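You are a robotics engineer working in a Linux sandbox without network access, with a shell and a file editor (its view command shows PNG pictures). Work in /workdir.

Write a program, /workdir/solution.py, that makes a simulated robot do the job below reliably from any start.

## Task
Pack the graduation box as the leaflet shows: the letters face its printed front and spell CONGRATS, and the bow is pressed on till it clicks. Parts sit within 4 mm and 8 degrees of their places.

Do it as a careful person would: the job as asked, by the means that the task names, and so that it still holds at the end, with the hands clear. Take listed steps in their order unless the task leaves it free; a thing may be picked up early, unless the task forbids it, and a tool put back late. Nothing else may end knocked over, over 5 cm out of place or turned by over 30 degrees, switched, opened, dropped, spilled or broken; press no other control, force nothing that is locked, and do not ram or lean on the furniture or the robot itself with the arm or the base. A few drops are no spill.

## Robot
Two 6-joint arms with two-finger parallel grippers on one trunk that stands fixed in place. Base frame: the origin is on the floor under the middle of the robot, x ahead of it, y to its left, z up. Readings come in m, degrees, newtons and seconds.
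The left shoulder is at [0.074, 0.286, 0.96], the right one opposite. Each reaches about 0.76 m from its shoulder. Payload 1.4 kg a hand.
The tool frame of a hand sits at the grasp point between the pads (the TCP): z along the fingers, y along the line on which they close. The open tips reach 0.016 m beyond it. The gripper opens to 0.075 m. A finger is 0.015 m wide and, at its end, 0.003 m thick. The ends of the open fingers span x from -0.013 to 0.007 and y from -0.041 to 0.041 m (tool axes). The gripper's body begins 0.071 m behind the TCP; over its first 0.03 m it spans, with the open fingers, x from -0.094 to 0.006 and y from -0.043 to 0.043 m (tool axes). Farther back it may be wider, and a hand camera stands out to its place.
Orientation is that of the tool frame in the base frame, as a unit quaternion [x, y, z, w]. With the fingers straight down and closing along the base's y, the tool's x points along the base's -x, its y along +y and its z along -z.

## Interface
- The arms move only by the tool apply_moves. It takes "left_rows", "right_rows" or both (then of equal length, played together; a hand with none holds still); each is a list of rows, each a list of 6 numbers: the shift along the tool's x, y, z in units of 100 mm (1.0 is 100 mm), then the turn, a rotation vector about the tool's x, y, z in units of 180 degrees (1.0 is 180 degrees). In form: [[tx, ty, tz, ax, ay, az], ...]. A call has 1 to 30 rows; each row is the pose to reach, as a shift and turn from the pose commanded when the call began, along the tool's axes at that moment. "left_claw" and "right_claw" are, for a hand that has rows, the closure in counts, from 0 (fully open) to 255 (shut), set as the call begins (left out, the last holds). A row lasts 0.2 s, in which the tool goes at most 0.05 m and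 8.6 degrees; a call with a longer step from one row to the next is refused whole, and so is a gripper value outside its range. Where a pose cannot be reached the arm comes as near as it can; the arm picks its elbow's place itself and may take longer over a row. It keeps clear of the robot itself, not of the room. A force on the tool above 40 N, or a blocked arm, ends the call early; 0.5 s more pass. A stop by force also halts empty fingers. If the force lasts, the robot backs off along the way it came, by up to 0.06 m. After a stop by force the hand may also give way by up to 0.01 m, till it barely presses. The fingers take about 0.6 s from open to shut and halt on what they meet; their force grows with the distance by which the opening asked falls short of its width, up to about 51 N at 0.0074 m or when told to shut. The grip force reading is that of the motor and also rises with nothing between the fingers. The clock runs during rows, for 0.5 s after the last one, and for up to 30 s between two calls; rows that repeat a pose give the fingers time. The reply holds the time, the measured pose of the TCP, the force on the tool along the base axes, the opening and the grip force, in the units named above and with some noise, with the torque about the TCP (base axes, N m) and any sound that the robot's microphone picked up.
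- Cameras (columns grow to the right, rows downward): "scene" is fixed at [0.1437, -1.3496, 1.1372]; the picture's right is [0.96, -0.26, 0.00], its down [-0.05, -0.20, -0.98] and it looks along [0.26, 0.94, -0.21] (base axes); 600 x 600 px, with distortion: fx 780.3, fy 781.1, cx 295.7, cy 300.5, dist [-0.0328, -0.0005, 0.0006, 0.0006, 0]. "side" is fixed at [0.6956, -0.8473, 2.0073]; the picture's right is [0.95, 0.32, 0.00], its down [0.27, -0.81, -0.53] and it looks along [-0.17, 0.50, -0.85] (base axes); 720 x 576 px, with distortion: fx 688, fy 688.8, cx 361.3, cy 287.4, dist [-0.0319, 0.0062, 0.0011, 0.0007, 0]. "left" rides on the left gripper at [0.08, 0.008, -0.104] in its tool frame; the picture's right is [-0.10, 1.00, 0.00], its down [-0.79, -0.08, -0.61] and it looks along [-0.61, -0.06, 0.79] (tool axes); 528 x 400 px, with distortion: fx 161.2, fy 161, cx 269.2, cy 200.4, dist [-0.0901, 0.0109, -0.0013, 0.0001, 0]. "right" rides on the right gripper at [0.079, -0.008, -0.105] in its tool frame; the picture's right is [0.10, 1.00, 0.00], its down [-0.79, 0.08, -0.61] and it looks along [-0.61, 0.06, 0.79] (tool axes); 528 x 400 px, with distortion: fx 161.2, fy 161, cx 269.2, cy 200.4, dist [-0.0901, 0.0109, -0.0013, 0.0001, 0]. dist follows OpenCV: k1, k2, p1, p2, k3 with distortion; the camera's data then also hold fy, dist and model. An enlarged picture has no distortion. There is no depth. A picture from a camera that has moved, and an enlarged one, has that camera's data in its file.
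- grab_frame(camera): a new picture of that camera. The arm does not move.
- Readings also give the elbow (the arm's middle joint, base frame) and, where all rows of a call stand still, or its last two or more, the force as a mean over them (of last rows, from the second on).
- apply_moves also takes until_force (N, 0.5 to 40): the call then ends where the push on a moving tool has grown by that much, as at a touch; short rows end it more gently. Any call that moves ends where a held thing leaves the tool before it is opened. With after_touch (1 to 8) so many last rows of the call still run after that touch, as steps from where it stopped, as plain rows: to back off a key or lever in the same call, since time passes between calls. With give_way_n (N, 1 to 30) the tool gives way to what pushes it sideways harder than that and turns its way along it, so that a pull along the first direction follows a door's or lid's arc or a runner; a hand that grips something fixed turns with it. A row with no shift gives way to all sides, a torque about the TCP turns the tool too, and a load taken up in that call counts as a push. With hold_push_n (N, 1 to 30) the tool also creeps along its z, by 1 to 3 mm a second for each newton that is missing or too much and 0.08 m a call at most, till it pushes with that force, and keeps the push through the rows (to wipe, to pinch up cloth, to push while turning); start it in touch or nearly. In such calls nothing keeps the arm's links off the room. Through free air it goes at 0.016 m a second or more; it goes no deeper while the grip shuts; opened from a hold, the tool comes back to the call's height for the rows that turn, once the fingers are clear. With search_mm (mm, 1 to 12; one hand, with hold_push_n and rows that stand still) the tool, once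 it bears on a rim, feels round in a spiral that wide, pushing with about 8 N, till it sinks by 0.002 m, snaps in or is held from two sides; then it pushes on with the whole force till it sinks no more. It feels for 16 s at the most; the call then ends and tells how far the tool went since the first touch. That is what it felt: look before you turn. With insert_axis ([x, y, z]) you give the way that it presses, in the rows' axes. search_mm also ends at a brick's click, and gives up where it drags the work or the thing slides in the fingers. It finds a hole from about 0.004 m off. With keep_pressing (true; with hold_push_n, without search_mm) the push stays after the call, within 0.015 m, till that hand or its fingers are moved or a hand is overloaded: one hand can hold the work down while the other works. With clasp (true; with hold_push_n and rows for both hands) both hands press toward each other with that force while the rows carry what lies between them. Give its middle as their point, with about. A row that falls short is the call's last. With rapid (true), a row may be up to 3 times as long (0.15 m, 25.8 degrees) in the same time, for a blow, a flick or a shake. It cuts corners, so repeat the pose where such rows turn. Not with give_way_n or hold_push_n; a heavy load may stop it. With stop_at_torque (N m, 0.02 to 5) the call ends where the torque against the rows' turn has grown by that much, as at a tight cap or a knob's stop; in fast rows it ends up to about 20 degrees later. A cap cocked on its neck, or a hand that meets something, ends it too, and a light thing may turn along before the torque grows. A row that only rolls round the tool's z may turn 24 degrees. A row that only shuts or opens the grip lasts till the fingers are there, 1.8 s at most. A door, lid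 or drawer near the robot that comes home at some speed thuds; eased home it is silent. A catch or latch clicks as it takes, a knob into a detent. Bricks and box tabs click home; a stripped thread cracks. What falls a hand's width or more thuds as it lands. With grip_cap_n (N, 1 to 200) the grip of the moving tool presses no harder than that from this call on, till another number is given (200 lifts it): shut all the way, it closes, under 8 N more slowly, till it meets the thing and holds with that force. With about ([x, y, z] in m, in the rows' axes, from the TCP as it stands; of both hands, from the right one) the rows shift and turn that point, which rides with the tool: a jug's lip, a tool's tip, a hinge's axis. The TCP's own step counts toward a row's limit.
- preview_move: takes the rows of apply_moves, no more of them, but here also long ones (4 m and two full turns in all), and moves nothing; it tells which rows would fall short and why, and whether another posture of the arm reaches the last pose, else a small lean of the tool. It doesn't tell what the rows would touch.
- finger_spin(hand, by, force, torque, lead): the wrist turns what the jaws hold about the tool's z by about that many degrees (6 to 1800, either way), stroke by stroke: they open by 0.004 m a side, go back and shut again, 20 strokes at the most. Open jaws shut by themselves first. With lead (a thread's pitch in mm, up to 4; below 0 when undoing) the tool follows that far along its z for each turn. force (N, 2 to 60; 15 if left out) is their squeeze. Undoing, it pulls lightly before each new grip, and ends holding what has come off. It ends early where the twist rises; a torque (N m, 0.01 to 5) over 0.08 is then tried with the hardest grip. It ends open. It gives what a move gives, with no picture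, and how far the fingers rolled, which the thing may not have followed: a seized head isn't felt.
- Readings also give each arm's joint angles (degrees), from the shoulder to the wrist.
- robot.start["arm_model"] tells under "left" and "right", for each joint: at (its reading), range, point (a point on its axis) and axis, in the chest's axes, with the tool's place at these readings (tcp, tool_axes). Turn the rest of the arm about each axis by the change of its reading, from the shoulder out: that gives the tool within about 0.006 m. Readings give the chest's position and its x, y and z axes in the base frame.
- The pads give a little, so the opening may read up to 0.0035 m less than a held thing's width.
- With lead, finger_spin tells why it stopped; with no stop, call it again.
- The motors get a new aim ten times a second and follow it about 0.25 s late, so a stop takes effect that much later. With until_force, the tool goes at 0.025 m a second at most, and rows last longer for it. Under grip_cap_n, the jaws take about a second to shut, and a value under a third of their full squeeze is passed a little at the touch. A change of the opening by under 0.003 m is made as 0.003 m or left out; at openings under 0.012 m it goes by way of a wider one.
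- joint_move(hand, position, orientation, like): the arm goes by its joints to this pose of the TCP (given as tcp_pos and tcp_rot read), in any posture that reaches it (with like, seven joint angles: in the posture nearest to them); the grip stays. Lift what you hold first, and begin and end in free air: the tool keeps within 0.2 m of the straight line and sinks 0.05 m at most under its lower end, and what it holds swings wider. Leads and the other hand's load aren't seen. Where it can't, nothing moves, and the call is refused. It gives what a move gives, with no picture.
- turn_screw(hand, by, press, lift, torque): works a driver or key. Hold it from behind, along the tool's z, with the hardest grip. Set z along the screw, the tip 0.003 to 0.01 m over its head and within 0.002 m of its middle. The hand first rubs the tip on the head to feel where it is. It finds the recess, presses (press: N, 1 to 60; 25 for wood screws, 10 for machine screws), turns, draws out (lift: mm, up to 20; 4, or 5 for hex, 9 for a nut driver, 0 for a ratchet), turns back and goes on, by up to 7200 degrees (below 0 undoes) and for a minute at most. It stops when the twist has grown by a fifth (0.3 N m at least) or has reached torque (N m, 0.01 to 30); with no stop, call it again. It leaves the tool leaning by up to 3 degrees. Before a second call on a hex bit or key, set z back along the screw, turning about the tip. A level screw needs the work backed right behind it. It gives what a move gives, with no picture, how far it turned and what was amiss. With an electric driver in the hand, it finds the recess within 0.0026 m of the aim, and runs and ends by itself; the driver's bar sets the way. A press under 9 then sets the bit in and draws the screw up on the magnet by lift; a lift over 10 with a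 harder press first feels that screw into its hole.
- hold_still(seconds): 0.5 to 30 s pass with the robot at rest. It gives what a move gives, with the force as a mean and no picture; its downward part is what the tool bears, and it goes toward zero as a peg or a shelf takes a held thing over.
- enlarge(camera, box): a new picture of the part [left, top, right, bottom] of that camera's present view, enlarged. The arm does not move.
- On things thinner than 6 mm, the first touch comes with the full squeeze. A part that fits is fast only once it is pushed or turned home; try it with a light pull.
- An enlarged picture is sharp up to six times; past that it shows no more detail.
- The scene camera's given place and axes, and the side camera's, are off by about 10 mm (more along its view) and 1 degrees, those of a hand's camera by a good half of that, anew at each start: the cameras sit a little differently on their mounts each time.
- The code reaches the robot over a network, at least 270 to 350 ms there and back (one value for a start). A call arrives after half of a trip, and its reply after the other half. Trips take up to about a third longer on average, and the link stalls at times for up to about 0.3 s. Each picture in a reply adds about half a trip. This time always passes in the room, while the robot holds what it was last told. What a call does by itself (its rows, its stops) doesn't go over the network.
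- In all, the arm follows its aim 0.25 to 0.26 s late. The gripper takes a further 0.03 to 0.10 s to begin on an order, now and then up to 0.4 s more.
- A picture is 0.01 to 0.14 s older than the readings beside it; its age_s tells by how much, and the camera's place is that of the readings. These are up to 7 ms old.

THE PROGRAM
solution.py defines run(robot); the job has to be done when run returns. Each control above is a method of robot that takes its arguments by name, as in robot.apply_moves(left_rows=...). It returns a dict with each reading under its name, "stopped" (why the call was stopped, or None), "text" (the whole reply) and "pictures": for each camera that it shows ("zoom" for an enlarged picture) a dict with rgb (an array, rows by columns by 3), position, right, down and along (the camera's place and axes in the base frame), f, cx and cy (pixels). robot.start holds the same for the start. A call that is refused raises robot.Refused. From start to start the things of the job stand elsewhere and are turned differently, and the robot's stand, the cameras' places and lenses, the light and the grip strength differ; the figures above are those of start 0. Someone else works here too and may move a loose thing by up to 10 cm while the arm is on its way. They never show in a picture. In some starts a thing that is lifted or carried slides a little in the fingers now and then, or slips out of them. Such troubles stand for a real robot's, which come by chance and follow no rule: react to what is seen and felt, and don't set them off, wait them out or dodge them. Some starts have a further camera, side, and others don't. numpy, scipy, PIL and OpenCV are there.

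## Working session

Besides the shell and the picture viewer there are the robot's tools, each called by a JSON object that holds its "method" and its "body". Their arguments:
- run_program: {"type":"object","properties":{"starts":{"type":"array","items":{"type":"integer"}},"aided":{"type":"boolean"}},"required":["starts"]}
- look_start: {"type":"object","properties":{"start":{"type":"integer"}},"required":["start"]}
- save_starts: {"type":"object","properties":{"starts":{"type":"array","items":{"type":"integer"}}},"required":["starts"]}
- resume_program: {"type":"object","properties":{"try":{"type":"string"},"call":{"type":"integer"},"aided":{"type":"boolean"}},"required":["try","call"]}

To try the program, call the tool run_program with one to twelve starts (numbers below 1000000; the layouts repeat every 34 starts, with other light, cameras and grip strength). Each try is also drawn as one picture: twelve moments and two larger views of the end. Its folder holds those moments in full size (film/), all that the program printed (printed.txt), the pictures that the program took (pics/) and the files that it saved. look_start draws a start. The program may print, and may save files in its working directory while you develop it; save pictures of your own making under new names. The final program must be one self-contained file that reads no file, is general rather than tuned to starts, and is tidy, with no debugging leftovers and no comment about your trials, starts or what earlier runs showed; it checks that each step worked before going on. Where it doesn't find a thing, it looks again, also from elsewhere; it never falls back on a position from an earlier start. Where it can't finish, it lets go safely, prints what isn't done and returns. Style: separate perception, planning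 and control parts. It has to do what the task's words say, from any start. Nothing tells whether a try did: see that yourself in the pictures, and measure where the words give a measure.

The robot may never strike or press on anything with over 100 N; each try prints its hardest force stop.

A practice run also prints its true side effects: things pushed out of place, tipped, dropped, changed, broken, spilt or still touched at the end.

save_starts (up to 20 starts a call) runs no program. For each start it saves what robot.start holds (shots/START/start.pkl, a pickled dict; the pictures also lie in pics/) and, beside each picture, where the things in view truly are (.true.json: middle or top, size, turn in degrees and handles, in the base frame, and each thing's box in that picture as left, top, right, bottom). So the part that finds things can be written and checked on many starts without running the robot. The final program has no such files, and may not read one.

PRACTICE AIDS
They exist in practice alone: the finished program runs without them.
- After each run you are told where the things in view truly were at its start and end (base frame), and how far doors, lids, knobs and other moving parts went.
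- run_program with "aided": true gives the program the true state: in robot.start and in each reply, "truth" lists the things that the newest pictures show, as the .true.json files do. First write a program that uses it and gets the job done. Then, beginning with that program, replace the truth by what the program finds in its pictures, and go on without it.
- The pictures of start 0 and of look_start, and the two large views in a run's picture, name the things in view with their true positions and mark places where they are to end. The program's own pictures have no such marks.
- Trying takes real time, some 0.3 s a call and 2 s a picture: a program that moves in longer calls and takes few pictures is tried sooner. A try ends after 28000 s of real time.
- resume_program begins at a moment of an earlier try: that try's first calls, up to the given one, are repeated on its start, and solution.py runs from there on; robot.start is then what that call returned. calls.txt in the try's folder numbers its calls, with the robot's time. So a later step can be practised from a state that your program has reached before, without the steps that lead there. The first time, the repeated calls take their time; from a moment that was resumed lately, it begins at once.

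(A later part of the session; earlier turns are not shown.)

```bash
cd /workdir && wc -l src/*.py && cat build.sh && cat dev/wrap.py dev/x7.py && cat src/10_geometry.py src/20_robot.py
```

```text
  133 src/10_geometry.py
  136 src/20_robot.py
  312 src/25_shapes.py
  300 src/30_vision.py
  108 src/40_calibration.py
  191 src/45_survey.py
   53 src/50_planning.py
  276 src/55_moves.py
  139 src/60_control.py
  162 src/65_hand.py
  139 src/70_job.py
 1949 total
#!/bin/bash
# build.sh [experiment [snapshot.pkl]]: with an experiment file the development wrapper is added
cd /workdir
if [ -n "$1" ]; then cat src/[0-8]*.py dev/wrap.py dev/$1.py > solution.py; else cat src/*.py | grep -Ev '^\s*(if fit: )?note\(' > solution.py; fi
if [ -n "$2" ]; then python3 -c "
import sys,zlib,base64,re
f=sys.argv[1]; print('SNAP_N =',re.findall(r'job(\d+)',f)[0]); print('SNAP =',repr(base64.b85encode(zlib.compress(open(f,'rb').read())).decode()))" $2 >> solution.py; fi
python3 -m py_compile solution.py


# ---------------- development wrapper ----------------
import pickle as _pk, time as _time, copy as _copy
class Spy:
    def __init__(s, robot):
        s._r = robot; s.start = robot.start; s.Refused = robot.Refused; s.n = 0; s.log = []
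    def __getattr__(s, name):
        if name.startswith('__'): raise AttributeError(name)
        def call(**kw):
            s.n += 1
            r = getattr(s._r, name)(**kw)
            e = {k: v for k, v in r.items() if k != 'pictures'}
            if r.get('pictures'): e['cam'] = {k: v for k, v in r['pictures']['zoom'].items() if k != 'rgb'}
            s.log.append((s.n, name, kw, e))
            extra = [l for l in r['text'].split('\n') if not l.startswith(('clock', 'left', 'right', 'chest'))] if name != 'enlarge' else []
            if r.get('stopped') or extra: print('  [%d] STOPPED %s %s' % (s.n, r['stopped'], extra)); _b.print('[%d] %s' % (s.n, str(r['stopped'] or extra)[:90]), end='; ')
            return r
        return call
class _P(_pk.Pickler):
    def persistent_id(s, o): return 'robot' if isinstance(o, Spy) else None
    def reducer_override(s, o):
        if isinstance(o, type) and o.__name__ in globals() and globals()[o.__name__] is o and o.__module__ == Spy.__module__:
            return eval, ("__import__('builtins')._G['%s']" % o.__name__,)
        if isinstance(o, View):
            d = dict(o.__dict__); d['rgb'] = None; d['colours'] = {}
            return object.__new__, (View,), d
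        return NotImplemented
import builtins as _b; _b._G = globals()
def dump(o, name):
    with open(name, 'wb') as f: _P(f).dump(o)
def undump(name, robot=None):
    u = type('U', (_pk.Unpickler,), dict(persistent_load=lambda s, p: robot))(open(name, 'rb')); return u.load()
VIEWS = []
_look = Eye.look
def _look2(self, box=Eye.WIDE):
    v = _look(self, box); v.call = self.robot.n; v.side = self.arm.side; v.white = (np.median(self.tints, 0) * self.level).astype(np.float32)
    c = _copy.copy(v); c.rgb = None; c.colours = {}; VIEWS.append(c); return v
Eye.look = _look2
MOVES = []
_follow = Arm.follow
def _follow2(self, path, free=True, **o):
    q0 = self.joints; r = _follow(self, path, free, **o)
    MOVES.append(dict(call=self.robot.n, side=self.side, q0=q0, goal=np.array(path[-1]), q=self.joints, cmd=self.command, free=free, stopped=r)); return r
Arm.follow = _follow2
def finish(spy):
    dump(dict(views=VIEWS, moves=MOVES, log=spy.log), 'log.pkl')
NOTES = []
def _truth(spy, thing):
    col = dict(zip(LETTERS, 'red orange yellow green teal blue purple pink'.split()))
    nm = col[thing.name[-1]] + ' letter' if thing.name.startswith('pick') else thing.name.replace(' cake', ' bite')
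    T = [t for t in spy.log[-1][3].get('truth', []) if nm in t['name']]
    return min(T, key=lambda t: length(np.array(t['centre']) - thing.middle)) if T else None
def note(kind, thing, a, b):
    spy = _b._SPY; f = lambda v: ' '.join('%5.1f' % x for x in v)
    if isinstance(b, Fit):
        d = unscrew(b.pose @ inverse(thing.pose)); d[:3] = origin(b.pose) - origin(thing.pose)
        t = _truth(spy, thing); e = ''
        if t: e = ' | truth ' + f((carry(b.pose, [0, 0, (t['foot_top_z'][1] - t['foot_top_z'][0]) / 2]) - t['centre']) / MM) + ' yaw %.1f' % (wrap(heading(b.pose) - t['yaw'] * DEG - np.pi / 2, np.pi / 4 if 'cake' in thing.name else np.pi) / DEG)
        NOTES.append(dict(kind=kind, name=thing.name, shape=thing.shape, before=thing.pose.copy(), fit=b, calls=[v.call for v in a], truth=t, blockers=[(o.shape, o.pose.copy()) for o in _b._JOB.scene.others(thing)]))
        print('[%d] %-7s %-10s sup %.2f n %3d d %s | %s%s' % (spy.n, kind, thing.name[:10], b.support, b.points, f(d[:3] / MM), f(d[3:] / DEG), e))
    elif kind == 'miss': print('[%d] miss    %-10s max %.1f z %s' % (spy.n, thing.name[:10], length(a[:, :2]).max() / MM, f([a[:, 2].min() / MM, a[:, 2].max() / MM]))); NOTES.append(dict(kind=kind, name=thing.name, call=spy.n, miss=a))
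    elif kind == 'lost': print('[%d] LOST %s' % (spy.n, thing.name)); _b.print('[%d] lost %s' % (spy.n, thing.name), end='; ')
    elif kind == 'move': print('==', thing.name, a.side, 'tilt %d cost %.1f' % (round((np.pi - lean(a.grasp)) / DEG), a.cost))
    elif kind == 'result':
        m = inverse(a.pose) @ thing.pose; print('[%d] result  %-10s %s yaw %.1f %s' % (spy.n, thing.name[:10], f(origin(m) / MM), wrap(heading(m), np.pi) / DEG, a.holds(thing))); snapshot(spy, _b._JOB)
    else:
        p = PAD; az = b.model.azimuth(origin(a)); d = turn(Z, -az)[:3, :3] @ (carry(b.pose, p) - carry(a, p)); r = turn(Z, -az)[:3, :3] @ unscrew(b.pose @ inverse(a))[3:]
        NOTES.append(dict(kind=kind, name=thing.name, d=d, r=r, call=spy.n, joints=b.joints, gap=b.gap))
        print('[%d] %-7s %-10s err %s | %s gap %.1f grip %.1f F %s J3 %d' % (spy.n, kind, thing.name[:10], f(d / MM), f(r / DEG), b.gap / MM, b.reply[b.side + '_gripper_force'], f(b.reply[b.side + '_force']), b.joints[2] / DEG))
def finish(spy):
    dump(dict(views=VIEWS, moves=MOVES, log=spy.log, notes=NOTES), 'log.pkl')
def snapshot(spy, job):
    dump(job, 'job%d.pkl' % spy.n)
_LINES = []
def print(*a):
    _LINES.append(' '.join(map(str, a))); open('out.txt', 'a').write(_LINES[-1] + '\n')
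def resume(robot):
    """Continues from a snapshot if this is a resumed try."""
    spy = _b._SPY = Spy(robot); np.set_printoptions(precision=1, suppress=True, linewidth=170)
    if robot.start['clock'] > 1:
        import io, base64, zlib
        u = type('U', (_pk.Unpickler,), dict(persistent_load=lambda s, p: spy))(io.BytesIO(zlib.decompress(base64.b85decode(SNAP)))); job = u.load(); spy.n = SNAP_N
        for arm in job.arms.values(): arm.note(robot.start)
        _b._JOB = job
    else:
        job = _b._JOB = Job(spy); job.calibrate(); snapshot(spy, job)
    return spy, job
def run(robot):
    spy, job = resume(robot)
    try: job.pack()
    except Trouble as e: _b.print('TROUBLE', e)
    finally: finish(spy)
"""Packs the graduation cake box: insert, cakes, letter picks, lid and bow."""
import itertools
from dataclasses import dataclass

import cv2
import numpy as np
from scipy.optimize import least_squares, linear_sum_assignment
from scipy.spatial import ConvexHull
from scipy.spatial.transform import Rotation

MM = 0.001
DEG = np.pi / 180
X, Y, Z = range(3)


class Trouble(Exception):
    """A step did not work as planned."""


class Lost(Trouble):
    """A thing is not where it was thought to be."""

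    def __init__(self, thing):
        super().__init__(f"the {thing.name} is not where it was")
        self.thing = thing


# ======================================================================================
# Geometry. Poses are 4 x 4 matrices, or stacks of them.
# ======================================================================================

def turn(axis, angle):
    angle = np.asarray(angle, float)
    pose = np.zeros(angle.shape + (4, 4)) + np.eye(4)
    i, j = (axis + 1) % 3, (axis + 2) % 3
    pose[..., i, i] = pose[..., j, j] = np.cos(angle)
    pose[..., j, i], pose[..., i, j] = np.sin(angle), -np.sin(angle)
    return pose


def shift(x=0.0, y=0.0, z=0.0):
    offset = np.stack(np.broadcast_arrays(x, y, z), -1)
    pose = np.zeros(offset.shape[:-1] + (4, 4)) + np.eye(4)
    pose[..., :3, 3] = offset
    return pose


def upright(x, y, z, yaw=0.0):
    return shift(x, y, z) @ turn(Z, yaw)


def inverse(pose):
    return np.linalg.inv(pose)


def screw(twist):
    """The pose of a shift (first three numbers) and a rotation vector (last three)."""
    twist = np.asarray(twist, float)
    pose = shift(twist[..., 0], twist[..., 1], twist[..., 2])
    pose[..., :3, :3] = Rotation.from_rotvec(twist[..., 3:]).as_matrix()
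    return pose


def unscrew(pose):
    return np.concatenate([pose[..., :3, 3], Rotation.from_matrix(pose[..., :3, :3]).as_rotvec()], -1)


def carry(pose, points):
    """Points of a frame, given in the frame that the pose refers to."""
    points = np.asarray(points, float)
    if points.ndim == 1:
        return pose[..., :3, :3] @ points + pose[..., :3, 3]
    return points @ np.swapaxes(pose[..., :3, :3], -1, -2) + pose[..., None, :3, 3]


def origin(pose):
    return pose[..., :3, 3]


def heading(pose):
    return np.arctan2(pose[..., 1, 0] - pose[..., 0, 1], pose[..., 0, 0] + pose[..., 1, 1])


def lean(pose):
    return np.arccos(np.clip(pose[..., 2, 2], -1, 1))


def wrap(angle, period=2 * np.pi):
    return (angle + period / 2) % period - period / 2


def length(vectors):
    return np.linalg.norm(vectors, axis=-1)


def unit_length(vectors):
    return vectors / length(vectors)[..., None]


def apart(a, b):
    """Horizontal distance of two poses."""
    return length(origin(a)[..., :2] - origin(b)[..., :2])


def ramp(value, low, high):
    return np.clip((value - low) / (high - low), 0, 1)


def rectangle(half_x, half_y, z, per_side=1):
    corners = np.array([[1, 1], [-1, 1], [-1, -1], [1, -1], [1, 1]]) * [half_x, half_y]
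    flat = np.concatenate([np.linspace(a, b, per_side, endpoint=False) for a, b in zip(corners, corners[1:])])
    return np.c_[flat, np.full(len(flat), z)]


def circle(radius, z, x=0.0, y=0.0, count=24):
    angle = np.arange(count) * 2 * np.pi / count
    return np.c_[x + radius * np.cos(angle), y + radius * np.sin(angle), np.full(count, z)]


def lattice(*axes):
    """All combinations of the given values, one to a row."""
    return np.stack(np.meshgrid(*axes, indexing="ij"), -1).reshape(-1, len(axes))


def planes_of(solid):
    return np.unique(np.round(ConvexHull(solid).equations, 6), axis=0)


def pierce(planes, start, ends, margin=1.5 * MM):
    """Whether each line from the start to an end passes through the convex solid with these planes."""
    slope = (ends - start) @ planes[:, :3].T + 1e-12
    crossing = (margin - planes[:, :3] @ start - planes[:, 3]) / slope
    return np.where(slope < 0, crossing, 0).max(1, initial=0) < np.where(slope > 0, crossing, 1).min(1, initial=1)


# ======================================================================================
# The robot's model
# ======================================================================================

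JOINT_LOW = np.array([-140, -70, 24, -83, 8, -112]) * DEG
JOINT_HIGH = np.array([140, 112, 165, 85, 172, 112]) * DEG
UPPER_ARM, FOREARM, FOREARM_OFFSET, WRIST_LINK = 0.264, 0.245, 0.06, 0.074
SHOULDER_OUT = 0.02
FLANGE_TO_TCP = np.array([0.044, 0.0, 0.1663])
FULL_GAP = 0.075
PAD, TIP = np.array([[-2.5, 0, 9.5], [6, 0, 16]]) * MM
CAMERA, CAMERA_RADIUS = np.array([0.09, 0, -0.12]), 0.016

# Sections of a finger in the tool frame (mm): z, x of its back, x of its front, inner y, outer y.
FINGER = np.array([[16, 6, -5, 0, 2.8], [14, 6, -7.3, 0, 3.2], [8, 6, -12.5, 0, 4.25], [0, 6, -19.5, 0.1, 5.7],
                   [-10, 6, -28.4, 0.8, 7.35], [-25, 6.4, -41.5, 1.7, 13.3], [-42, 6.4, -59.2, 2.9, 20.6]]) * MM


def finger_solids(gap):
    """Both fingers as convex pieces."""
    solids = []
    for side in (1, -1):
        sections = [lattice([back, front], side * (gap / 2 + np.array([inner, outer])), [z])
                    for z, back, front, inner, outer in FINGER]
        solids += [np.r_[a, b] for a, b in zip(sections, sections[1:])]
    return solids


def hand_balls(gap):
    """The fingers without their very tips, the gripper's body and the camera, as centres and radii."""
    fingers = [lattice(np.linspace(back, front, 3), np.array([-1, 1]) * (gap / 2 + outer), [z])
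               for z, back, front, _, outer in FINGER[2:]]
    centres = np.concatenate(fingers + [lattice([0.006, -0.044, -0.094], [-0.043, 0, 0.043], [-0.065, -0.1]),
                                        CAMERA + lattice([0], [-0.008, 0.008], [0])])
    return centres, np.r_[np.zeros(len(centres) - 2), CAMERA_RADIUS, CAMERA_RADIUS]


def tool_pose(point, azimuth, tilt):
    """The hand with level jaws and its fingers swung from straight down towards the azimuth."""
    point = np.asarray(point, float)
    return upright(point[..., 0], point[..., 1], point[..., 2], azimuth) @ turn(Y, np.pi - np.asarray(tilt))


def gravity_load(joints):
    """Torque of the arm's own weight on the shoulder and the elbow."""
    forearm = joints[..., 1] + joints[..., 2]
    elbow = 1.48 * np.sin(forearm + joints[..., 3]) + 4.76 * np.sin(forearm) - 1.34 * np.cos(forearm)
    return np.stack([elbow + 8.0 * np.sin(joints[..., 1]), elbow], -1)


class Kinematics:
    """One arm: its nominal chain, which the readings follow, and the errors found by calibration."""

    MOST_DRIFT = 0.15
    PLAY_WIDTH = np.array([0.25, 3, 3, 1.5, 0.7, 0.7]) * DEG
    BACKLASH = np.array([0.18, 0.22, 0.06, 0.08, 0.18, 0.08]) * DEG

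    def __init__(self, side, chest):
        self.sign = 1 if side == "right" else -1
        self.base = np.asarray(chest) + [0.06, -0.3 * self.sign, 0.0]
        self.offsets = np.zeros(6)
        self.flex = np.zeros(2)
        self.drift = np.zeros(6)
        self.backlash = self.BACKLASH
        self.stance = np.eye(4)
        self.mount = np.eye(4)
        self.camera_in_hand = np.eye(4)

    def forward(self, joints):
        q = np.moveaxis(np.asarray(joints), -1, 0)
        return (shift(*self.base) @ turn(Z, self.sign * q[0]) @ shift(SHOULDER_OUT) @ turn(Y, q[1])
                @ shift(z=UPPER_ARM) @ turn(Y, q[2]) @ shift(-FOREARM_OFFSET, 0, FOREARM) @ turn(Y, q[3])
                @ shift(z=WRIST_LINK) @ turn(X, self.sign * (q[4] - np.pi / 2)) @ turn(Z, self.sign * q[5])
                @ shift(*FLANGE_TO_TCP))

    def backward(self, pose):
        wrist = carry(pose, -FLANGE_TO_TCP) - self.base
        azimuth = np.arctan2(wrist[..., 1], wrist[..., 0])
        local = turn(Z, -azimuth) @ pose
        pitch = np.arctan2(local[..., 0, 2], local[..., 2, 2]) % (2 * np.pi)
        swing = -np.arcsin(np.clip(local[..., 1, 2], -1, 1))
        roll = np.arctan2(local[..., 1, 0], local[..., 1, 1])
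        out = length(wrist[..., :2]) - SHOULDER_OUT - WRIST_LINK * np.sin(pitch)
        up = wrist[..., 2] - WRIST_LINK * np.cos(pitch)
        lower = np.hypot(FOREARM_OFFSET, FOREARM)
        bend = np.arccos(np.clip((out ** 2 + up ** 2 - UPPER_ARM ** 2 - lower ** 2) / (2 * UPPER_ARM * lower), -1, 1))
        shoulder = np.arctan2(out, up) - np.arctan2(lower * np.sin(bend), UPPER_ARM + lower * np.cos(bend))
        elbow = bend + np.arctan2(FOREARM_OFFSET, FOREARM)
        return np.stack([self.sign * azimuth, shoulder, elbow, pitch - shoulder - elbow,
                         np.pi / 2 + self.sign * swing, self.sign * roll], -1)

    def play(self, lag):
        """How far the links trail the motors, for the lag of the motors behind their commands."""
        return -self.backlash * np.tanh(lag / self.PLAY_WIDTH)

    def error(self, joints):
        """True minus read joint angles: offsets, sag, and a drift of the hand that the joints make up to a limit."""
        small, pose = 1e-4, self.forward(joints)
        pose[..., :3, :3] = Rotation.from_rotvec(small * self.drift[3:]).as_matrix() @ pose[..., :3, :3]
        pose[..., :3, 3] += small * self.drift[:3]
        drift = wrap(self.backward(pose) - joints) / small
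        error = self.offsets + drift / np.maximum(1, np.abs(drift).max(-1, keepdims=True) / self.MOST_DRIFT)
        error[..., 1:3] += self.flex * gravity_load(joints)
        return error

    def camera(self, joints):
        return self.stance @ self.forward(joints + self.error(joints)) @ self.mount

    def hand(self, joints):
        """Where the fingers truly are at these joint angles."""
        return self.camera(joints) @ inverse(self.camera_in_hand)

    def joints(self, hand, rounds=8):
        """The joint angles that put the fingers there; outside the limits if it is out of reach."""
        true = self.backward(inverse(self.stance) @ hand @ (self.camera_in_hand @ inverse(self.mount)))
        joints = true - self.offsets
        for _ in range(rounds):
            joints = true - self.error(np.clip(joints, JOINT_LOW, JOINT_HIGH))
        joints[..., 2] = np.where(true[..., 2] < JOINT_LOW[2] - 3 * DEG, true[..., 2], joints[..., 2])
        return joints

    def margin(self, hand):
        """Angle to the nearest joint limit; negative out of reach."""
        joints = self.joints(hand, 2)
        return np.minimum(joints - JOINT_LOW, JOINT_HIGH - joints).min(-1)

    def azimuth(self, point):
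        return np.arctan2(point[..., 1] - self.base[1], point[..., 0] - self.base[0])

    def jacobian(self, joints, point):
        """Motion of a point of the hand, and turn of the hand, for each joint (base axes)."""
        step = 1e-4
        here, there = self.hand(joints), self.hand(joints + step * np.eye(6))
        return np.c_[carry(there, point) - carry(here, point), unscrew(there @ inverse(here))[:, 3:]].T / step
```

```bash
cd /workdir && cat src/25_shapes.py
```

```text
# ======================================================================================
# The parts. Sizes are in mm for the full-size kit; all of them follow one measured scale.
# A part's frame stands on its foot, with x along its long side. The box is printed on -y.
# ======================================================================================

# As the leaflet shows them: the back row, then the front row, each from the left.
SLOTS = [(x, y) for y in (33.76, -33.76) for x in (-92.4, -30.8, 30.8, 92.4)]
FLAVOURS = ["chocolate", "lemon", "red velvet", "lemon", "lemon", "red velvet", "lemon", "chocolate"]
LETTERS = "CONGRATS"
CRUMBS = {"chocolate": (0.2, 0.16, 0.14), "lemon": (0.93, 0.65, 0.3), "red velvet": (0.45, 0.16, 0.17)}
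LETTER_HUES = np.array([358, 26, 50, 114, 178, 219, 268, 336]) * DEG


def total(rgb):
    return rgb.sum(-1) + 0.05


def saturation(rgb):
    return (rgb.max(-1) - rgb.min(-1)) / total(rgb)


def hue(rgb):
    return np.arctan2(np.sqrt(3) * (rgb[..., 1] - rgb[..., 2]), 2 * rgb[..., 0] - rgb[..., 1] - rgb[..., 2])


def vivid(rgb):
    """Strong colours, and weaker ones that are no shade of wood."""
    cool = np.maximum(rgb[..., 2] - rgb[..., 1], rgb[..., 1] - rgb[..., 0]) / total(rgb)
    weak = ramp(saturation(rgb), 0.07, 0.13) * ramp(cool, 0.02, 0.06)
    return np.maximum(ramp(saturation(rgb), 0.3, 0.42), weak) * ramp(total(rgb), 0.4, 0.7)


COLOURS = {
    "navy": lambda c: ramp((c[..., 2] - c[..., 0]) / total(c), 0.06, 0.16),
    "gold": lambda c: ramp((np.minimum(c[..., 0], 1.3 * c[..., 1]) - c[..., 2]) / total(c), 0.06, 0.18),
    "not table": lambda c: np.maximum(ramp((c[..., 0] - c[..., 2]) / total(c), 0.04, 0.12), ramp(total(c), 1.7, 1.2)),
    "table": lambda c: ramp(total(c), 1.8, 2.3) * ramp(saturation(c), 0.08, 0.04),
    "crumb": lambda c: ramp(c[..., 2], 0.45, 0.2),
    "blue": lambda c: c[..., 2],
    "red share": lambda c: c[..., 0] / total(c),
    "vivid": vivid,
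    "white": lambda c: ramp(total(c), 0.8, 1.3) * ramp(saturation(c), 0.12, 0.05),
    "ribbon": lambda c: ramp((np.minimum(c[..., 0], 1.3 * c[..., 1]) - c[..., 2]) / total(c), 0.02, 0.12),
    "finger": lambda c: ramp(total(c) / 3, 0.65, 0.45) * ramp(saturation(c), 0.2, 0.1),
}


def block(half_x, half_y, low, high, per_side=1):
    return np.r_[rectangle(half_x, half_y, low, per_side), rectangle(half_x, half_y, high, per_side)]


def lathe(*profile):
    return np.concatenate([circle(radius, z) for radius, z in profile])


@dataclass
class Grip:
    """How a part is held: at spots (x, y, azimuth of the hand, cost), with the fingertips above a floor."""

    spots: list
    height: float
    floor: float
    width: float
    force: float
    slack: float = 9


class Shape:
    """A part whose outline shows as the end of one colour."""

    colour = plan_colour = None
    plan_height, least_score, least_support, sure_support = 0, 0.55, 0.5, 0.75
    plan_yaws = np.arange(0, 180, 3) * DEG
    symmetry, berth, most_lean = 2, 15 * MM, 1.5 * DEG
    is_hand = snug = False
    # The room that it takes, as upright columns: x, y, half length, half width, rounding, top.
    COLUMNS = []

    def __init__(self, scale=1.0):
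        self.unit = scale * MM
        self.columns = np.array(self.COLUMNS) * self.unit
        self.footprint = np.concatenate([np.zeros((1, 3))] + [rectangle(*column[2:4], 0, 8) + circle(column[4], 0, count=32)
                                                              for column in self.columns[:1]])
        self.solids = [solid * self.unit for solid in self.build()]
        self.screens = [planes_of(solid * self.unit) for solid in self.opaque()]
        self.corners = np.concatenate(self.solids + [np.zeros((1, 3))])
        self.height, self.radius = self.corners[:, 2].max(), length(self.corners[:, :2]).max()

    def build(self):
        """Its convex pieces."""
        return []

    def opaque(self):
        """The pieces that hide what is behind them."""
        return self.build()

    def hides(self, camera, points):
        return np.any([np.zeros(len(points), bool)] + [pierce(planes, camera, points) for planes in self.screens], 0)

    def pattern(self, x, y):
        """Where the plan colour is and where it is not, seen from above."""
        radius = np.hypot(x, y)
        return radius < 18, (radius > 29) & (radius < 35)

    def contour(self, view, pose):
        """Points of its edges, their normals in the picture, and the colour that ends there."""
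        return [(*silhouette(view, pose, self.solids), self.colour)]

    def settle(self, views, pose, reach):
        """A first guess that is near enough for the fit of the edges."""
        return pose


class Fingers(Shape):
    is_hand = True

    def contour(self, view, pose):
        points, normals = silhouette(view, pose, finger_solids(view.gap))
        tips = points[:, 2] > -0.04
        return [(points[tips], normals[tips], "finger")]


class Box(Shape):
    colour = plan_colour = "navy"
    plan_height = 12
    FLOOR = 3.7
    symmetry, grip = 1, Grip(lattice([-131.6, 131.6], [-30, 0, 30], [-90 * DEG, 90 * DEG], [0]), 16, 8, 3, 14)
    COLUMNS = [(0, 0, 139, 79.3, 0, FLOOR), (131.6, 0, 1.5, 73.5, 0, 23.6), (-131.6, 0, 1.5, 73.5, 0, 23.6),
               (0, 72, 133, 1.5, 0, 23.6), (0, -72, 133, 1.5, 0, 23.6)]

    def build(self):
        return [block(139, 79.3, 0, 3.7, 6), np.r_[block(133.1, 73.5, 3.7, 19.6, 6), rectangle(131.1, 71.5, 23.6, 6)]]

    def opaque(self):
        return [block(half_x, half_y, 0, top) + [x, y, 0] for x, y, half_x, half_y, _, top in self.COLUMNS[1:]]

    def pattern(self, x, y):
        edge = np.maximum(np.abs(x) - 133, np.abs(y) - 73)
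        return (edge > -14) & (edge < -2), (edge > 14) & (edge < 26)

    def print_seen(self, views, pose):
        """How plainly the lettering shows on the wall at -y."""
        band = lattice(np.arange(-120, 121, 2), [-73.5], [9, 11, 13, 15])
        views = [view for view in views if self.faces(view, pose, band[len(band) // 2], [0, -1, 0]) > 0.3]
        lettered, blank = band[np.abs(band[:, 0]) < 60], band[np.abs(band[:, 0]) > 90]
        return [contrast([view], "red share", lettered * self.unit, blank * self.unit, pose) for view in views]

    def faces(self, view, pose, point, normal):
        ray = carry(inverse(pose), origin(view.pose)) - point * self.unit
        return ray @ normal / length(ray)


class Insert(Shape):
    colour = plan_colour = "gold"
    plan_height, least_support, snug = 12, 0.75, True
    grip = Grip([(0, 0, 0, 0), (0, 0, 90 * DEG, 0)], 26, 16, 19, 14, slack=14)
    COLUMNS = [(0, 0, 129, 69.45, 0, 12.7), (0, 0, 13.5, 5.6, 0, 34)]

    def build(self):
        legs = [np.r_[lattice([-129, 129], [side * 69.45, side * 67], [10.4]), lattice([-124.3, 124.3], [side * 65.1], [0])]
                for side in (1, -1)]
        return [block(129, 69.45, 10.4, 12.7, 6), block(13.5, 5.6, 12.7, 34)] + legs

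    def hides(self, camera, points):
        rays = points - camera
        crossings = (camera + rays * (11.5 * self.unit - camera[2]) / rays[:, 2:])[:, None, :2] / self.unit
        return super().hides(camera, points) & (length(crossings - SLOTS).min(1) > 17)

    def pattern(self, x, y):
        hole = np.min([np.hypot(x - a, y - b) for a, b in SLOTS], 0)
        edge = np.maximum(np.abs(x) - 129, np.abs(y) - 69.45)
        return (edge < -3) & (hole > 25), (hole < 16) | (edge > 6) & (edge < 14)

    def contour(self, view, pose):
        inward = -np.tile(circle(1, 0, count=16), (len(SLOTS), 1))
        rims = (np.repeat(np.c_[SLOTS, np.full(len(SLOTS), 12.7)], 16, 0) - 22 * inward) * self.unit
        far = np.sum((carry(inverse(pose), origin(view.pose)) - rims) * inward, 1) > 0
        rims[far, 2] = 10.4 * self.unit
        normals = picture_normals(view, pose, rims, np.cross(inward, [0, 0, 1]), inward)
        return super().contour(view, pose) + [(rims, normals, self.colour)]


class Cake(Shape):
    colour, plan_colour = "crumb", "not table"
    plan_height, plan_yaws, least_score, least_support = 30, [0.0], 0.25, 0.35
    COLUMNS = [(0, 0, 0, 0, 22.5, 31), (0, 0, 0, 0, 18, 37), (0, 0, 0, 0, 11, 40)]
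    symmetry, grip = 24, Grip([(0, 0, 0, 0), (-5, 0, 0, 3), (-9, 0, 0, 6)], 24, 15, 45, 4)
    LEAST_ICING, HOLE_FLOOR, most_lean = 0.21, 20, 6 * DEG
    DOME = np.array([[21.7, 20.5], [22.4, 23.8], [22.1, 29.6], [17.1, 36.9], [9, 39]])
    SPOKE, SPOKE_RADIUS = np.array([[6.1, 39.8], [12.2, 38.7], [17.3, 36.3], [21.4, 30.8]]), 1.4

    def build(self):
        return [lathe(*self.DOME), lathe((19, 0), self.DOME[0])]

    def spokes(self, offset=0.0, radii=(9, 12, 15.5, 18.5)):
        """Points on the eight lines of icing, or that angle beside them."""
        profile = np.c_[radii, np.zeros(len(radii)), np.interp(radii, *self.SPOKE.T)]
        return carry(turn(Z, np.arange(8) * np.pi / 4 + offset), profile).reshape(-1, 3) * self.unit

    def icing(self, views, poses):
        return contrast(views, "blue", self.spokes(), self.spokes(np.pi / 8), poses)

    def settle(self, views, pose, reach=12 * MM):
        return climb(lambda poses: self.icing(views, poses), pose, reach, 1.5 * MM, 22.5 * DEG, 7.5 * DEG)

    def contour(self, view, pose):
        radii = np.linspace(*self.SPOKE[[0, -1], 0], 8)
        points = self.spokes(radii=radii)
        along = unit_length(self.spokes(radii=radii + 0.1 * np.sign(radii.mean() - radii)) - points)
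        rays = unit_length(carry(inverse(pose), origin(view.pose)) - points)
        facing = np.sum(unit_length(points - [0, 0, 12 * self.unit]) * rays, 1) > 0.45
        across, is_end = unit_length(np.cross(along, rays)), np.resize(np.isin(radii, radii[[0, -1]]), len(points))
        edges = [(*silhouette(view, pose, self.solids[:1]), self.colour)]
        for side in (1, -1):
            rim = points + side * self.SPOKE_RADIUS * self.unit * across * np.where(is_end, 0.3, 1)[:, None]
            normals = np.where(is_end[:, None], picture_normals(view, pose, rim, across, along),
                               picture_normals(view, pose, rim, along, -side * across))
            edges.append((rim[facing], normals[facing], self.colour))
        return edges


class Bow(Shape):
    colour, plan_colour = "gold", "not table"
    plan_height, plan_yaws, least_support = 27, [0.0], 0.3
    symmetry, grip = 24, Grip([(0, 0, 0, 0)], 20, 6, 48, 4)
    COLUMNS = [(0, 0, 0, 0, 24.5, 33)]

    def build(self):
        return [lathe((16.7, 0), (16.7, 21)), lathe((16.7, 21), (24.5, 26.5), (16, 32.5))]


class Rack(Shape):
    plan_colour, plan_height, least_score = "vivid", 43, 0.45
    COLUMNS = [(0, 0, 102, 43, 0, 20)]
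    HOLES, FLOOR = lattice([-76.5, -25.5, 25.5, 76.5], [-27.5, 27.5]), 5

    def build(self):
        return [block(102, 43, 0, 20)]

    def pattern(self, x, y):
        along, across = np.abs(np.abs(np.abs(x) - 51) - 25.5), np.abs(np.abs(y) - 27.5)
        return (along < 9) & (across < 4.5), (along > 20) & (along < 32) & (across < 8) | (np.abs(y) < 5) & (np.abs(x) < 90)


class Pick(Shape):
    MIDDLE = 38.5
    grip = Grip([(0, 0, 90 * DEG, 0)], MIDDLE - 4, 0, 29, 12, slack=8)
    COLUMNS = [(0, 0, 14.5, 4, 0, 46), (0, 0, 9, 4, 0, 53)]

    def __init__(self, scale, colour):
        super().__init__(scale)
        self.colour = colour

    def build(self):
        disc = lathe((13.5, -4), (14.5, -3), (14.5, 3), (13.5, 4))
        return [disc[:, [0, 2, 1]] + [0, 0, self.MIDDLE], lathe((0.8, 0), (2.1, 2), (2.1, 24))]

    def contour(self, view, pose):
        disc, stick = self.solids
        return [(*silhouette(view, pose, [disc]), self.colour), (*silhouette(view, pose, [stick], [disc]), "white")]


class Lid(Shape):
    colour, plan_colour = "ribbon", "gold"
    plan_height = TOP = 78
    HALF, snug = (137, 77), True
    RIBBON, TAIL = 7, 20
    grip = Grip(lattice([0], [0], np.arange(0, 180, 10) * DEG, [0]), TOP + 9, TOP + 1, 21.2, 20, slack=12)
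    COLUMNS = [(0, 0, *HALF, 0, TOP), (0, 0, 0, 0, 10.6, TOP + 16)]

    def build(self):
        return [block(*self.HALF, 0, self.TOP, 6), lathe((10.6, self.TOP), (10.6, self.TOP + 16))]

    def opaque(self):
        return [block(self.RIBBON, self.HALF[1], self.TOP - 1, self.TOP)]

    def pattern(self, x, y):
        x, y = np.abs(x), np.abs(y)
        return (x < 5) & (y < 75), (x > 12) & (x < 24) & (y < 75) | (x < 8) & (y > 84) & (y < 96)

    def contour(self, view, pose):
        width, across = self.RIBBON, self.HALF[1]
        strips = [rectangle(width, across, self.TOP)]
        strips += [lattice([-width, width], [side * across], [self.TAIL, self.TOP]) for side in (1, -1)]
        points, normals = silhouette(view, pose, [strip * self.unit for strip in strips])
        clear = ~pierce(planes_of(self.solids[1]), carry(inverse(pose), origin(view.pose)), points)
        return [(points[clear], normals[clear], self.colour)]


class Stand(Shape):
    """The plate that carries the arms, from the robot's chest."""

    COLUMNS = [(0, 0, 163, 413, 0, -97)]

    def build(self):
        return [block(160, 410, -140, -100)]


class Leaflet(Shape):
    """A card that leans back; it is known by the two pictures at its foot."""

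    LEAN, berth = 35 * DEG, 30 * MM
    COLUMNS = [(0, 100 + 0.35 * low, 235, 100 - 0.35 * low, 0, high)
               for low, high in itertools.pairwise([0, 15, 35, 60, 90, 130, 180, 270])]

    def pictures(self, views, poses):
        printed = np.r_[lattice(np.linspace(56, 175, 6), [0], [21, 42, 64, 85]), lattice([-140, -105, -70], [0], [40, 60])]
        blank = np.r_[lattice([-200, -182, -25, 25, 38, 193], [0], [30, 55, 80]), lattice([-120, 60, 115, 170], [0], [-10, 4]),
                      lattice([115, 145, 175], [0], [99])]
        return contrast(views, "not table", printed * self.unit, blank * self.unit, poses @ turn(X, -self.LEAN))
```

```bash
cd /workdir && cat src/55_moves.py
```

```text
# ======================================================================================
# Planning: grasps, moves and paths
# ======================================================================================

HOVER = 0.04
TILTS = np.r_[np.arange(4, 53, 4), 54, 56, 58, 62, 66] * DEG


def twists(shape):
    return turn(Z, np.arange(shape.symmetry) * 2 * np.pi / shape.symmetry)


def grasps(shape):
    """The hand's poses in the part's frame, for each turn of its symmetry and each way to hold it."""
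    grip = shape.grip
    x, y, azimuth, _ = np.repeat(grip.spots, len(TILTS), 0).T
    hands = tool_pose(np.c_[x, y, 0 * x] * shape.unit, azimuth, np.resize(TILTS, len(x))) @ shift(*-PAD)
    hands[:, 2, 3] += np.maximum(grip.height * shape.unit, grip.floor * shape.unit - carry(hands, TIP)[:, 2])
    return twists(shape)[:, None] @ hands


def opening(shape):
    return min(FULL_GAP, shape.grip.width * shape.unit + 2 * shape.grip.slack * MM)


def letting_go(shape):
    return opening(shape) - 6 * MM


def awkwardness(model, hands):
    """How badly the arm stands at these poses; infinite out of reach."""
    joints = model.joints(hands, 2)
    margin = np.minimum(joints - JOINT_LOW, JOINT_HIGH - joints).min(-1)
    radial = model.azimuth(origin(hands))
    swing = np.abs(wrap(np.arctan2(-hands[..., 0, 1], hands[..., 1, 1]) - radial))
    cost = ((np.pi - lean(hands)) / (40 * DEG)) ** 2 + (swing / (60 * DEG)) ** 2 + 2 * ramp(margin, 8 * DEG, 0) ** 2
    cost += 5 * ramp(joints[..., 2], 80 * DEG, JOINT_LOW[2]) ** 2 + 3 * ramp(model.sign * radial, 55 * DEG, 85 * DEG)
    return np.where((margin > 0) & (swing < 85 * DEG) & (np.abs(radial) < 85 * DEG), cost, np.inf)


def crowding(hands, gap, obstacles, table):
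    """How close the hand comes to things at these poses; infinite where it would touch them."""
    centres, radii = hand_balls(gap)
    points = carry(hands, centres)
    near = [thing for thing in obstacles if length(origin(hands) - thing.middle).min(initial=1) < thing.shape.radius + 0.2]
    gaps = np.array([(distance - radii).min(-1) for distance in [points[..., 2] - table] + [thing.distance(points) for thing in near]])
    return np.where(gaps.min(0) > MM, np.sum(4 * ramp(gaps, 10 * MM, 0) ** 3, 0), np.inf)


@dataclass
class Seat:
    """A part's place: a point of its base, how deep it goes in there, and the thing that it lines up with."""

    base: Thing
    point: np.ndarray
    depth: float
    guide: Thing

    @classmethod
    def on_table(cls, pose):
        spot = Thing("table", None, pose)
        return cls(spot, np.zeros(3), 0.01, spot)

    @property
    def pose(self):
        return upright(*carry(self.base.pose, self.point), heading(self.guide.pose))

    def holds(self, thing):
        miss = inverse(self.pose) @ thing.pose
        turned = thing.shape.symmetry <= 2 and abs(wrap(heading(miss), np.pi)) > 6 * DEG
        return length(origin(miss)[:2]) < 4 * MM and abs(miss[2, 3]) < 4 * MM and not turned


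@dataclass
class Move:
    """The arm that is to move a thing, and the pose of its hand in the thing's frame."""

    side: str
    grasp: np.ndarray
    cost: float


class Planner:
    def __init__(self, scene, models):
        self.scene, self.models = scene, models

    def hand_costs(self, side, hands, gap, thing):
        model = self.models[side]
        cost = awkwardness(model, hands) + 0.2 * awkwardness(model, shift(z=0.6 * HOVER) @ hands)
        within = np.isfinite(cost)
        cost[within] += crowding(hands[within], gap, self.scene.others(thing), self.scene.table)
        return cost

    def costs(self, thing, pose, gap):
        """For each arm, each turn and each grasp, the cost of having the thing at that pose."""
        hands = pose @ grasps(thing.shape)
        clear = Thing(thing.name, thing.shape, pose).distance(carry(hands[0], CAMERA)) > CAMERA_RADIUS + 4 * MM
        own = np.where(clear, np.repeat(thing.shape.grip.spots, len(TILTS), 0)[:, 3], np.inf)
        return np.array([own + self.hand_costs(side, hands, gap, thing) for side in self.models])

    def taking(self, thing, pose):
        return self.costs(thing, pose, opening(thing.shape))

    def putting(self, thing, pose):
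        return self.costs(thing, pose, letting_go(thing.shape))

    def cheapest(self, thing, costs):
        arm, twist, style = np.unravel_index(np.argmin(costs), costs.shape)
        return Move(list(self.models)[arm], grasps(thing.shape)[twist, style], costs.min())

    def best_move(self, thing, taking, putting):
        return self.cheapest(thing, taking + putting.min(1, keepdims=True))

    def transfer(self, thing, goal):
        return self.best_move(thing, self.taking(thing, thing.pose), self.putting(thing, goal))

    def drag(self, thing, goal):
        """A move along the table that keeps one grasp all the way."""
        return self.cheapest(thing, np.mean([self.taking(thing, pose) for pose in slide(thing.pose, goal, 4)], 0))

    def attitude(self, side, thing, hold, goal):
        """How to turn and tip a thing at its goal, as it lies in the hand, so that the arm stands well."""
        axis = np.r_[inverse(hold)[:2, 1], 0]
        shares = np.linspace(-1, 1, 5)
        attitudes = twists(thing.shape)[:, None] @ screw(np.outer(shares * thing.shape.most_lean, np.r_[0, 0, 0, axis]))
        cost = self.hand_costs(side, goal @ attitudes @ inverse(hold), letting_go(thing.shape), thing) + 3 * np.abs(shares)
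        return attitudes[np.unravel_index(np.argmin(cost), cost.shape)] if np.isfinite(cost.min()) else None

    def room(self, shape, poses, obstacles):
        """At each pose, the least distance from the part's footprint to the table's edge and to the obstacles."""
        rims = carry(poses, shape.footprint)
        edge = depth_in(self.scene.outline, rims[..., :2])
        return np.min([edge] + [thing.beside(rims) for thing in obstacles], 0).min(-1)

    def free_places(self, thing, reserved=(), count=24):
        """Places to set the thing down, those first that are handy for an arm and near to it."""
        yaws = [0] if thing.shape.symmetry > 2 else np.arange(0, 180, 30) * DEG
        x, y, yaw = lattice(np.arange(0.25, 0.7, 0.03), np.arange(-0.66, 0.67, 0.03), yaws).T
        poses = upright(x, y, self.scene.table, yaw)
        room = self.room(thing.shape, poses, self.scene.others(thing) + list(reserved))
        handy = np.min([np.abs(length(np.c_[x, y] - model.base[:2]) - 0.38) for model in self.models.values()], 0)
        order = np.argsort(handy + 0.3 * apart(poses, thing.pose) - 2 * np.minimum(room, 0.05))
        return poses[order[room[order] > 0.02][:count]]

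    def stopover(self, thing, goal=None, reserved=()):
        """The best place to set the thing down on its way to the goal, the move there, and the cost of both moves."""
        taking = self.taking(thing, thing.pose)
        putting = np.zeros(taking.shape) if goal is None else self.putting(thing, goal)
        best = None, None, np.inf
        for place in self.free_places(thing, reserved):
            there = self.taking(thing, place)
            move = self.best_move(thing, taking, there)
            cost = move.cost + self.best_move(thing, there, putting).cost
            if cost < best[2]:
                best = place, move, cost
        return best

    def tow(self, insert, goal):
        """How to draw the insert nearer with shut fingers in a hole: the arm, the hand's path and where it ends."""
        side = min(self.models, key=lambda side: length(self.models[side].base - insert.middle))
        model, putting, best = self.models[side], self.putting(insert, goal), (np.inf, None, None)
        holes = carry(insert.pose, np.c_[SLOTS, np.full(len(SLOTS), 3)] * insert.shape.unit)
        swings, tilts = np.meshgrid(np.array([-20, 0, 20]) * DEG, TILTS, indexing="ij")
        for hole, slant in itertools.product(holes[np.argsort(length(holes - model.base))[:4]], np.arange(-60, 61, 20) * DEG):
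            way = -turn(Z, model.azimuth(hole) + slant)[:3, 0]
            tips = hole + np.arange(0, 0.17, 0.02)[:, None] * way
            hands = tool_pose(tips[:, None, None], model.azimuth(tips)[:, None, None] + swings, tilts) @ shift(*-TIP)
            costs = self.hand_costs(side, hands, 0, insert)
            for count, pose in enumerate(trail(insert.pose, tips + 0.022 * way, 0.012), 2):
                worst = costs[:count].min(2).max(0)
                if not np.isfinite(worst.min()) or self.room(insert.shape, pose, self.scene.others(insert)) < 0:
                    break
                taking = self.taking(insert, pose)
                cost = 0.5 * worst.min() + min(taking.min(), 15) + min(self.best_move(insert, taking, putting).cost, 12)
                cost += 20 * max(length(origin(pose) - model.base), 0.6)
                if cost < best[0]:
                    chosen = np.argmin(worst)
                    best = cost, hands[np.arange(count), chosen, costs[:count, chosen].argmin(1)], pose
        if best[1] is None:
            raise Trouble("the insert is out of reach")
        return side, *best[1:]

    def swept(self, thing, goal):
        return [Thing(thing.name, thing.shape, pose) for pose in slide(thing.pose, goal, 7)]

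    def in_the_way(self, thing, goal):
        swept = self.swept(thing, goal)
        return [other for other in self.scene.cakes + [self.scene.bow]
                if min(part.beside(other.middle) for part in swept) < other.shape.radius + 0.02]

    def packing_cost(self, poses):
        """How awkward the corner slots are to fill, with the box at each of these poses."""
        scene, cost = self.scene, 0
        for side, shape, height in (("left", scene.cakes[0].shape, 4), ("right", scene.picks[0].shape, 20)):
            hands = grasps(shape)[::max(1, shape.symmetry // 8)].reshape(-1, 4, 4)
            for x, y in (SLOTS[0], SLOTS[3], SLOTS[4], SLOTS[7]):
                slots = poses @ shift(x * shape.unit, y * shape.unit, height * shape.unit)
                cost = cost + np.minimum(awkwardness(self.models[side], slots[:, None] @ hands).min(1), 12)
        return cost

    def packing_places(self):
        """Places for the box, the best first: handy for both arms, with little to clear away."""
        scene, box = self.scene, self.scene.box
        x, y, yaw = lattice(np.arange(-0.2, 0.01, 0.02), np.arange(-0.09, 0.1, 0.03), np.arange(-20, 41, 10) * DEG).T
        poses = upright(*(origin(box.pose) + np.c_[x, y, 0 * x]).T, heading(box.pose) + yaw)
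        fixed = [scene.rack, scene.insert, scene.lid]
        room = np.min([self.room(box.shape, pose, fixed) for pose in slide(box.pose, poses, 5)[1:]], 0)
        poses = np.r_[[box.pose], poses[room > 0.02]]
        cost = self.packing_cost(poses) + 1.5 * (np.arange(len(poses)) > 0)
        cost += [1.0 * len(self.in_the_way(box, pose)) for pose in poses]
        return poses[np.argsort(cost)], np.sort(cost)


def slide(first, last, count):
    """Poses from one upright pose to another."""
    share = np.linspace(0, 1, count).reshape((-1,) + (1,) * (np.ndim(last) - 2))
    points = origin(first) + share[..., None] * (origin(last) - origin(first))
    return upright(*np.moveaxis(points, -1, 0), heading(first) + share * wrap(heading(last) - heading(first)))


def trail(pose, hooks, play, gyration=0.085):
    """The poses of a flat thing that a hook with some play draws along a line of points."""
    point = carry(inverse(pose), hooks[0])
    for hook in hooks[1:] - play * unit_length(hooks[1] - hooks[0]):
        lever = np.cross([0, 0, 1], carry(pose, point) - origin(pose)) / gyration
        step = np.linalg.solve(np.eye(3) + np.outer(lever, lever), hook - carry(pose, point))
        pose = upright(*origin(pose) + step, heading(pose) + lever @ step / gyration)
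        yield pose


def blend(first, last, shares=np.linspace(0, 1, 16)):
    """Poses along the straight line from one to the other."""
    poses = first @ screw(shares[:, None] * unscrew(inverse(first) @ last))
    poses[:, :3, 3] = origin(first) + shares[:, None] * (origin(last) - origin(first))
    return poses


def swing(model, first, last, dip):
    """Poses from one to the other that go round the arm's base, drawn in by the dip at half way."""
    time = np.linspace(0, 1, 32)
    shares = time - (dip > 0) * 0.9 * np.sin(2 * np.pi * time) / (2 * np.pi)
    planes = shift(*model.base) @ turn(Z, np.interp(shares, [0, 1], model.azimuth(origin(np.array([first, last])))))
    local = blend(inverse(planes[0]) @ first, inverse(planes[-1]) @ last, shares)
    local[:, 0, 3] -= np.clip(local[:, 0, 3] - 0.3, 0, dip * np.sin(np.pi * time))
    return planes @ local


def bent(joints, least):
    """Draws the hand towards the shoulder as far as is needed to keep the elbow bent."""
    return joints + np.maximum(least - joints[..., 2:3], 0) * [0, -0.49, 1, -0.51, 0, 0]


def within_reach(model, poses, least_bend):
    return model.forward(bent(model.backward(poses), least_bend))


def route(scene, model, first, last, gap, load=None):
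    """The way up and the way across, as low as is safe with that load and high without one."""
    centres, radii = hand_balls(gap)
    if load:
        centres = np.r_[centres, carry(inverse(first) @ load.pose, load.shape.footprint)]
        radii = np.r_[radii, np.full(len(centres) - len(radii), 5 * MM + 0.15 * load.shape.radius)]
    bends = np.clip(model.backward(np.array([first, last]))[:, 2], 30 * DEG, 45 * DEG)
    lowest, ways = max(first[2, 3], last[2, 3], 0 if load else scene.table + 0.135), []
    for height in lowest + np.arange(0, 0.17, 0.015):
        up, down = (within_reach(model, blend(end, shift(z=height - end[2, 3]) @ end), bend) for end, bend in zip((first, last), bends))
        for dip in (0, 0.06, 0.12):
            across = within_reach(model, swing(model, up[-1], down[-1], dip), np.linspace(*bends, 32)[:, None])
            points = carry(across, centres)
            room = min((thing.distance(points) - radii).min() - thing.shape.berth for thing in scene.others(load))
            if room > 0:
                return up, across
            ways.append((room, up, across))
    return max(ways, key=lambda way: way[0])[1:]
```

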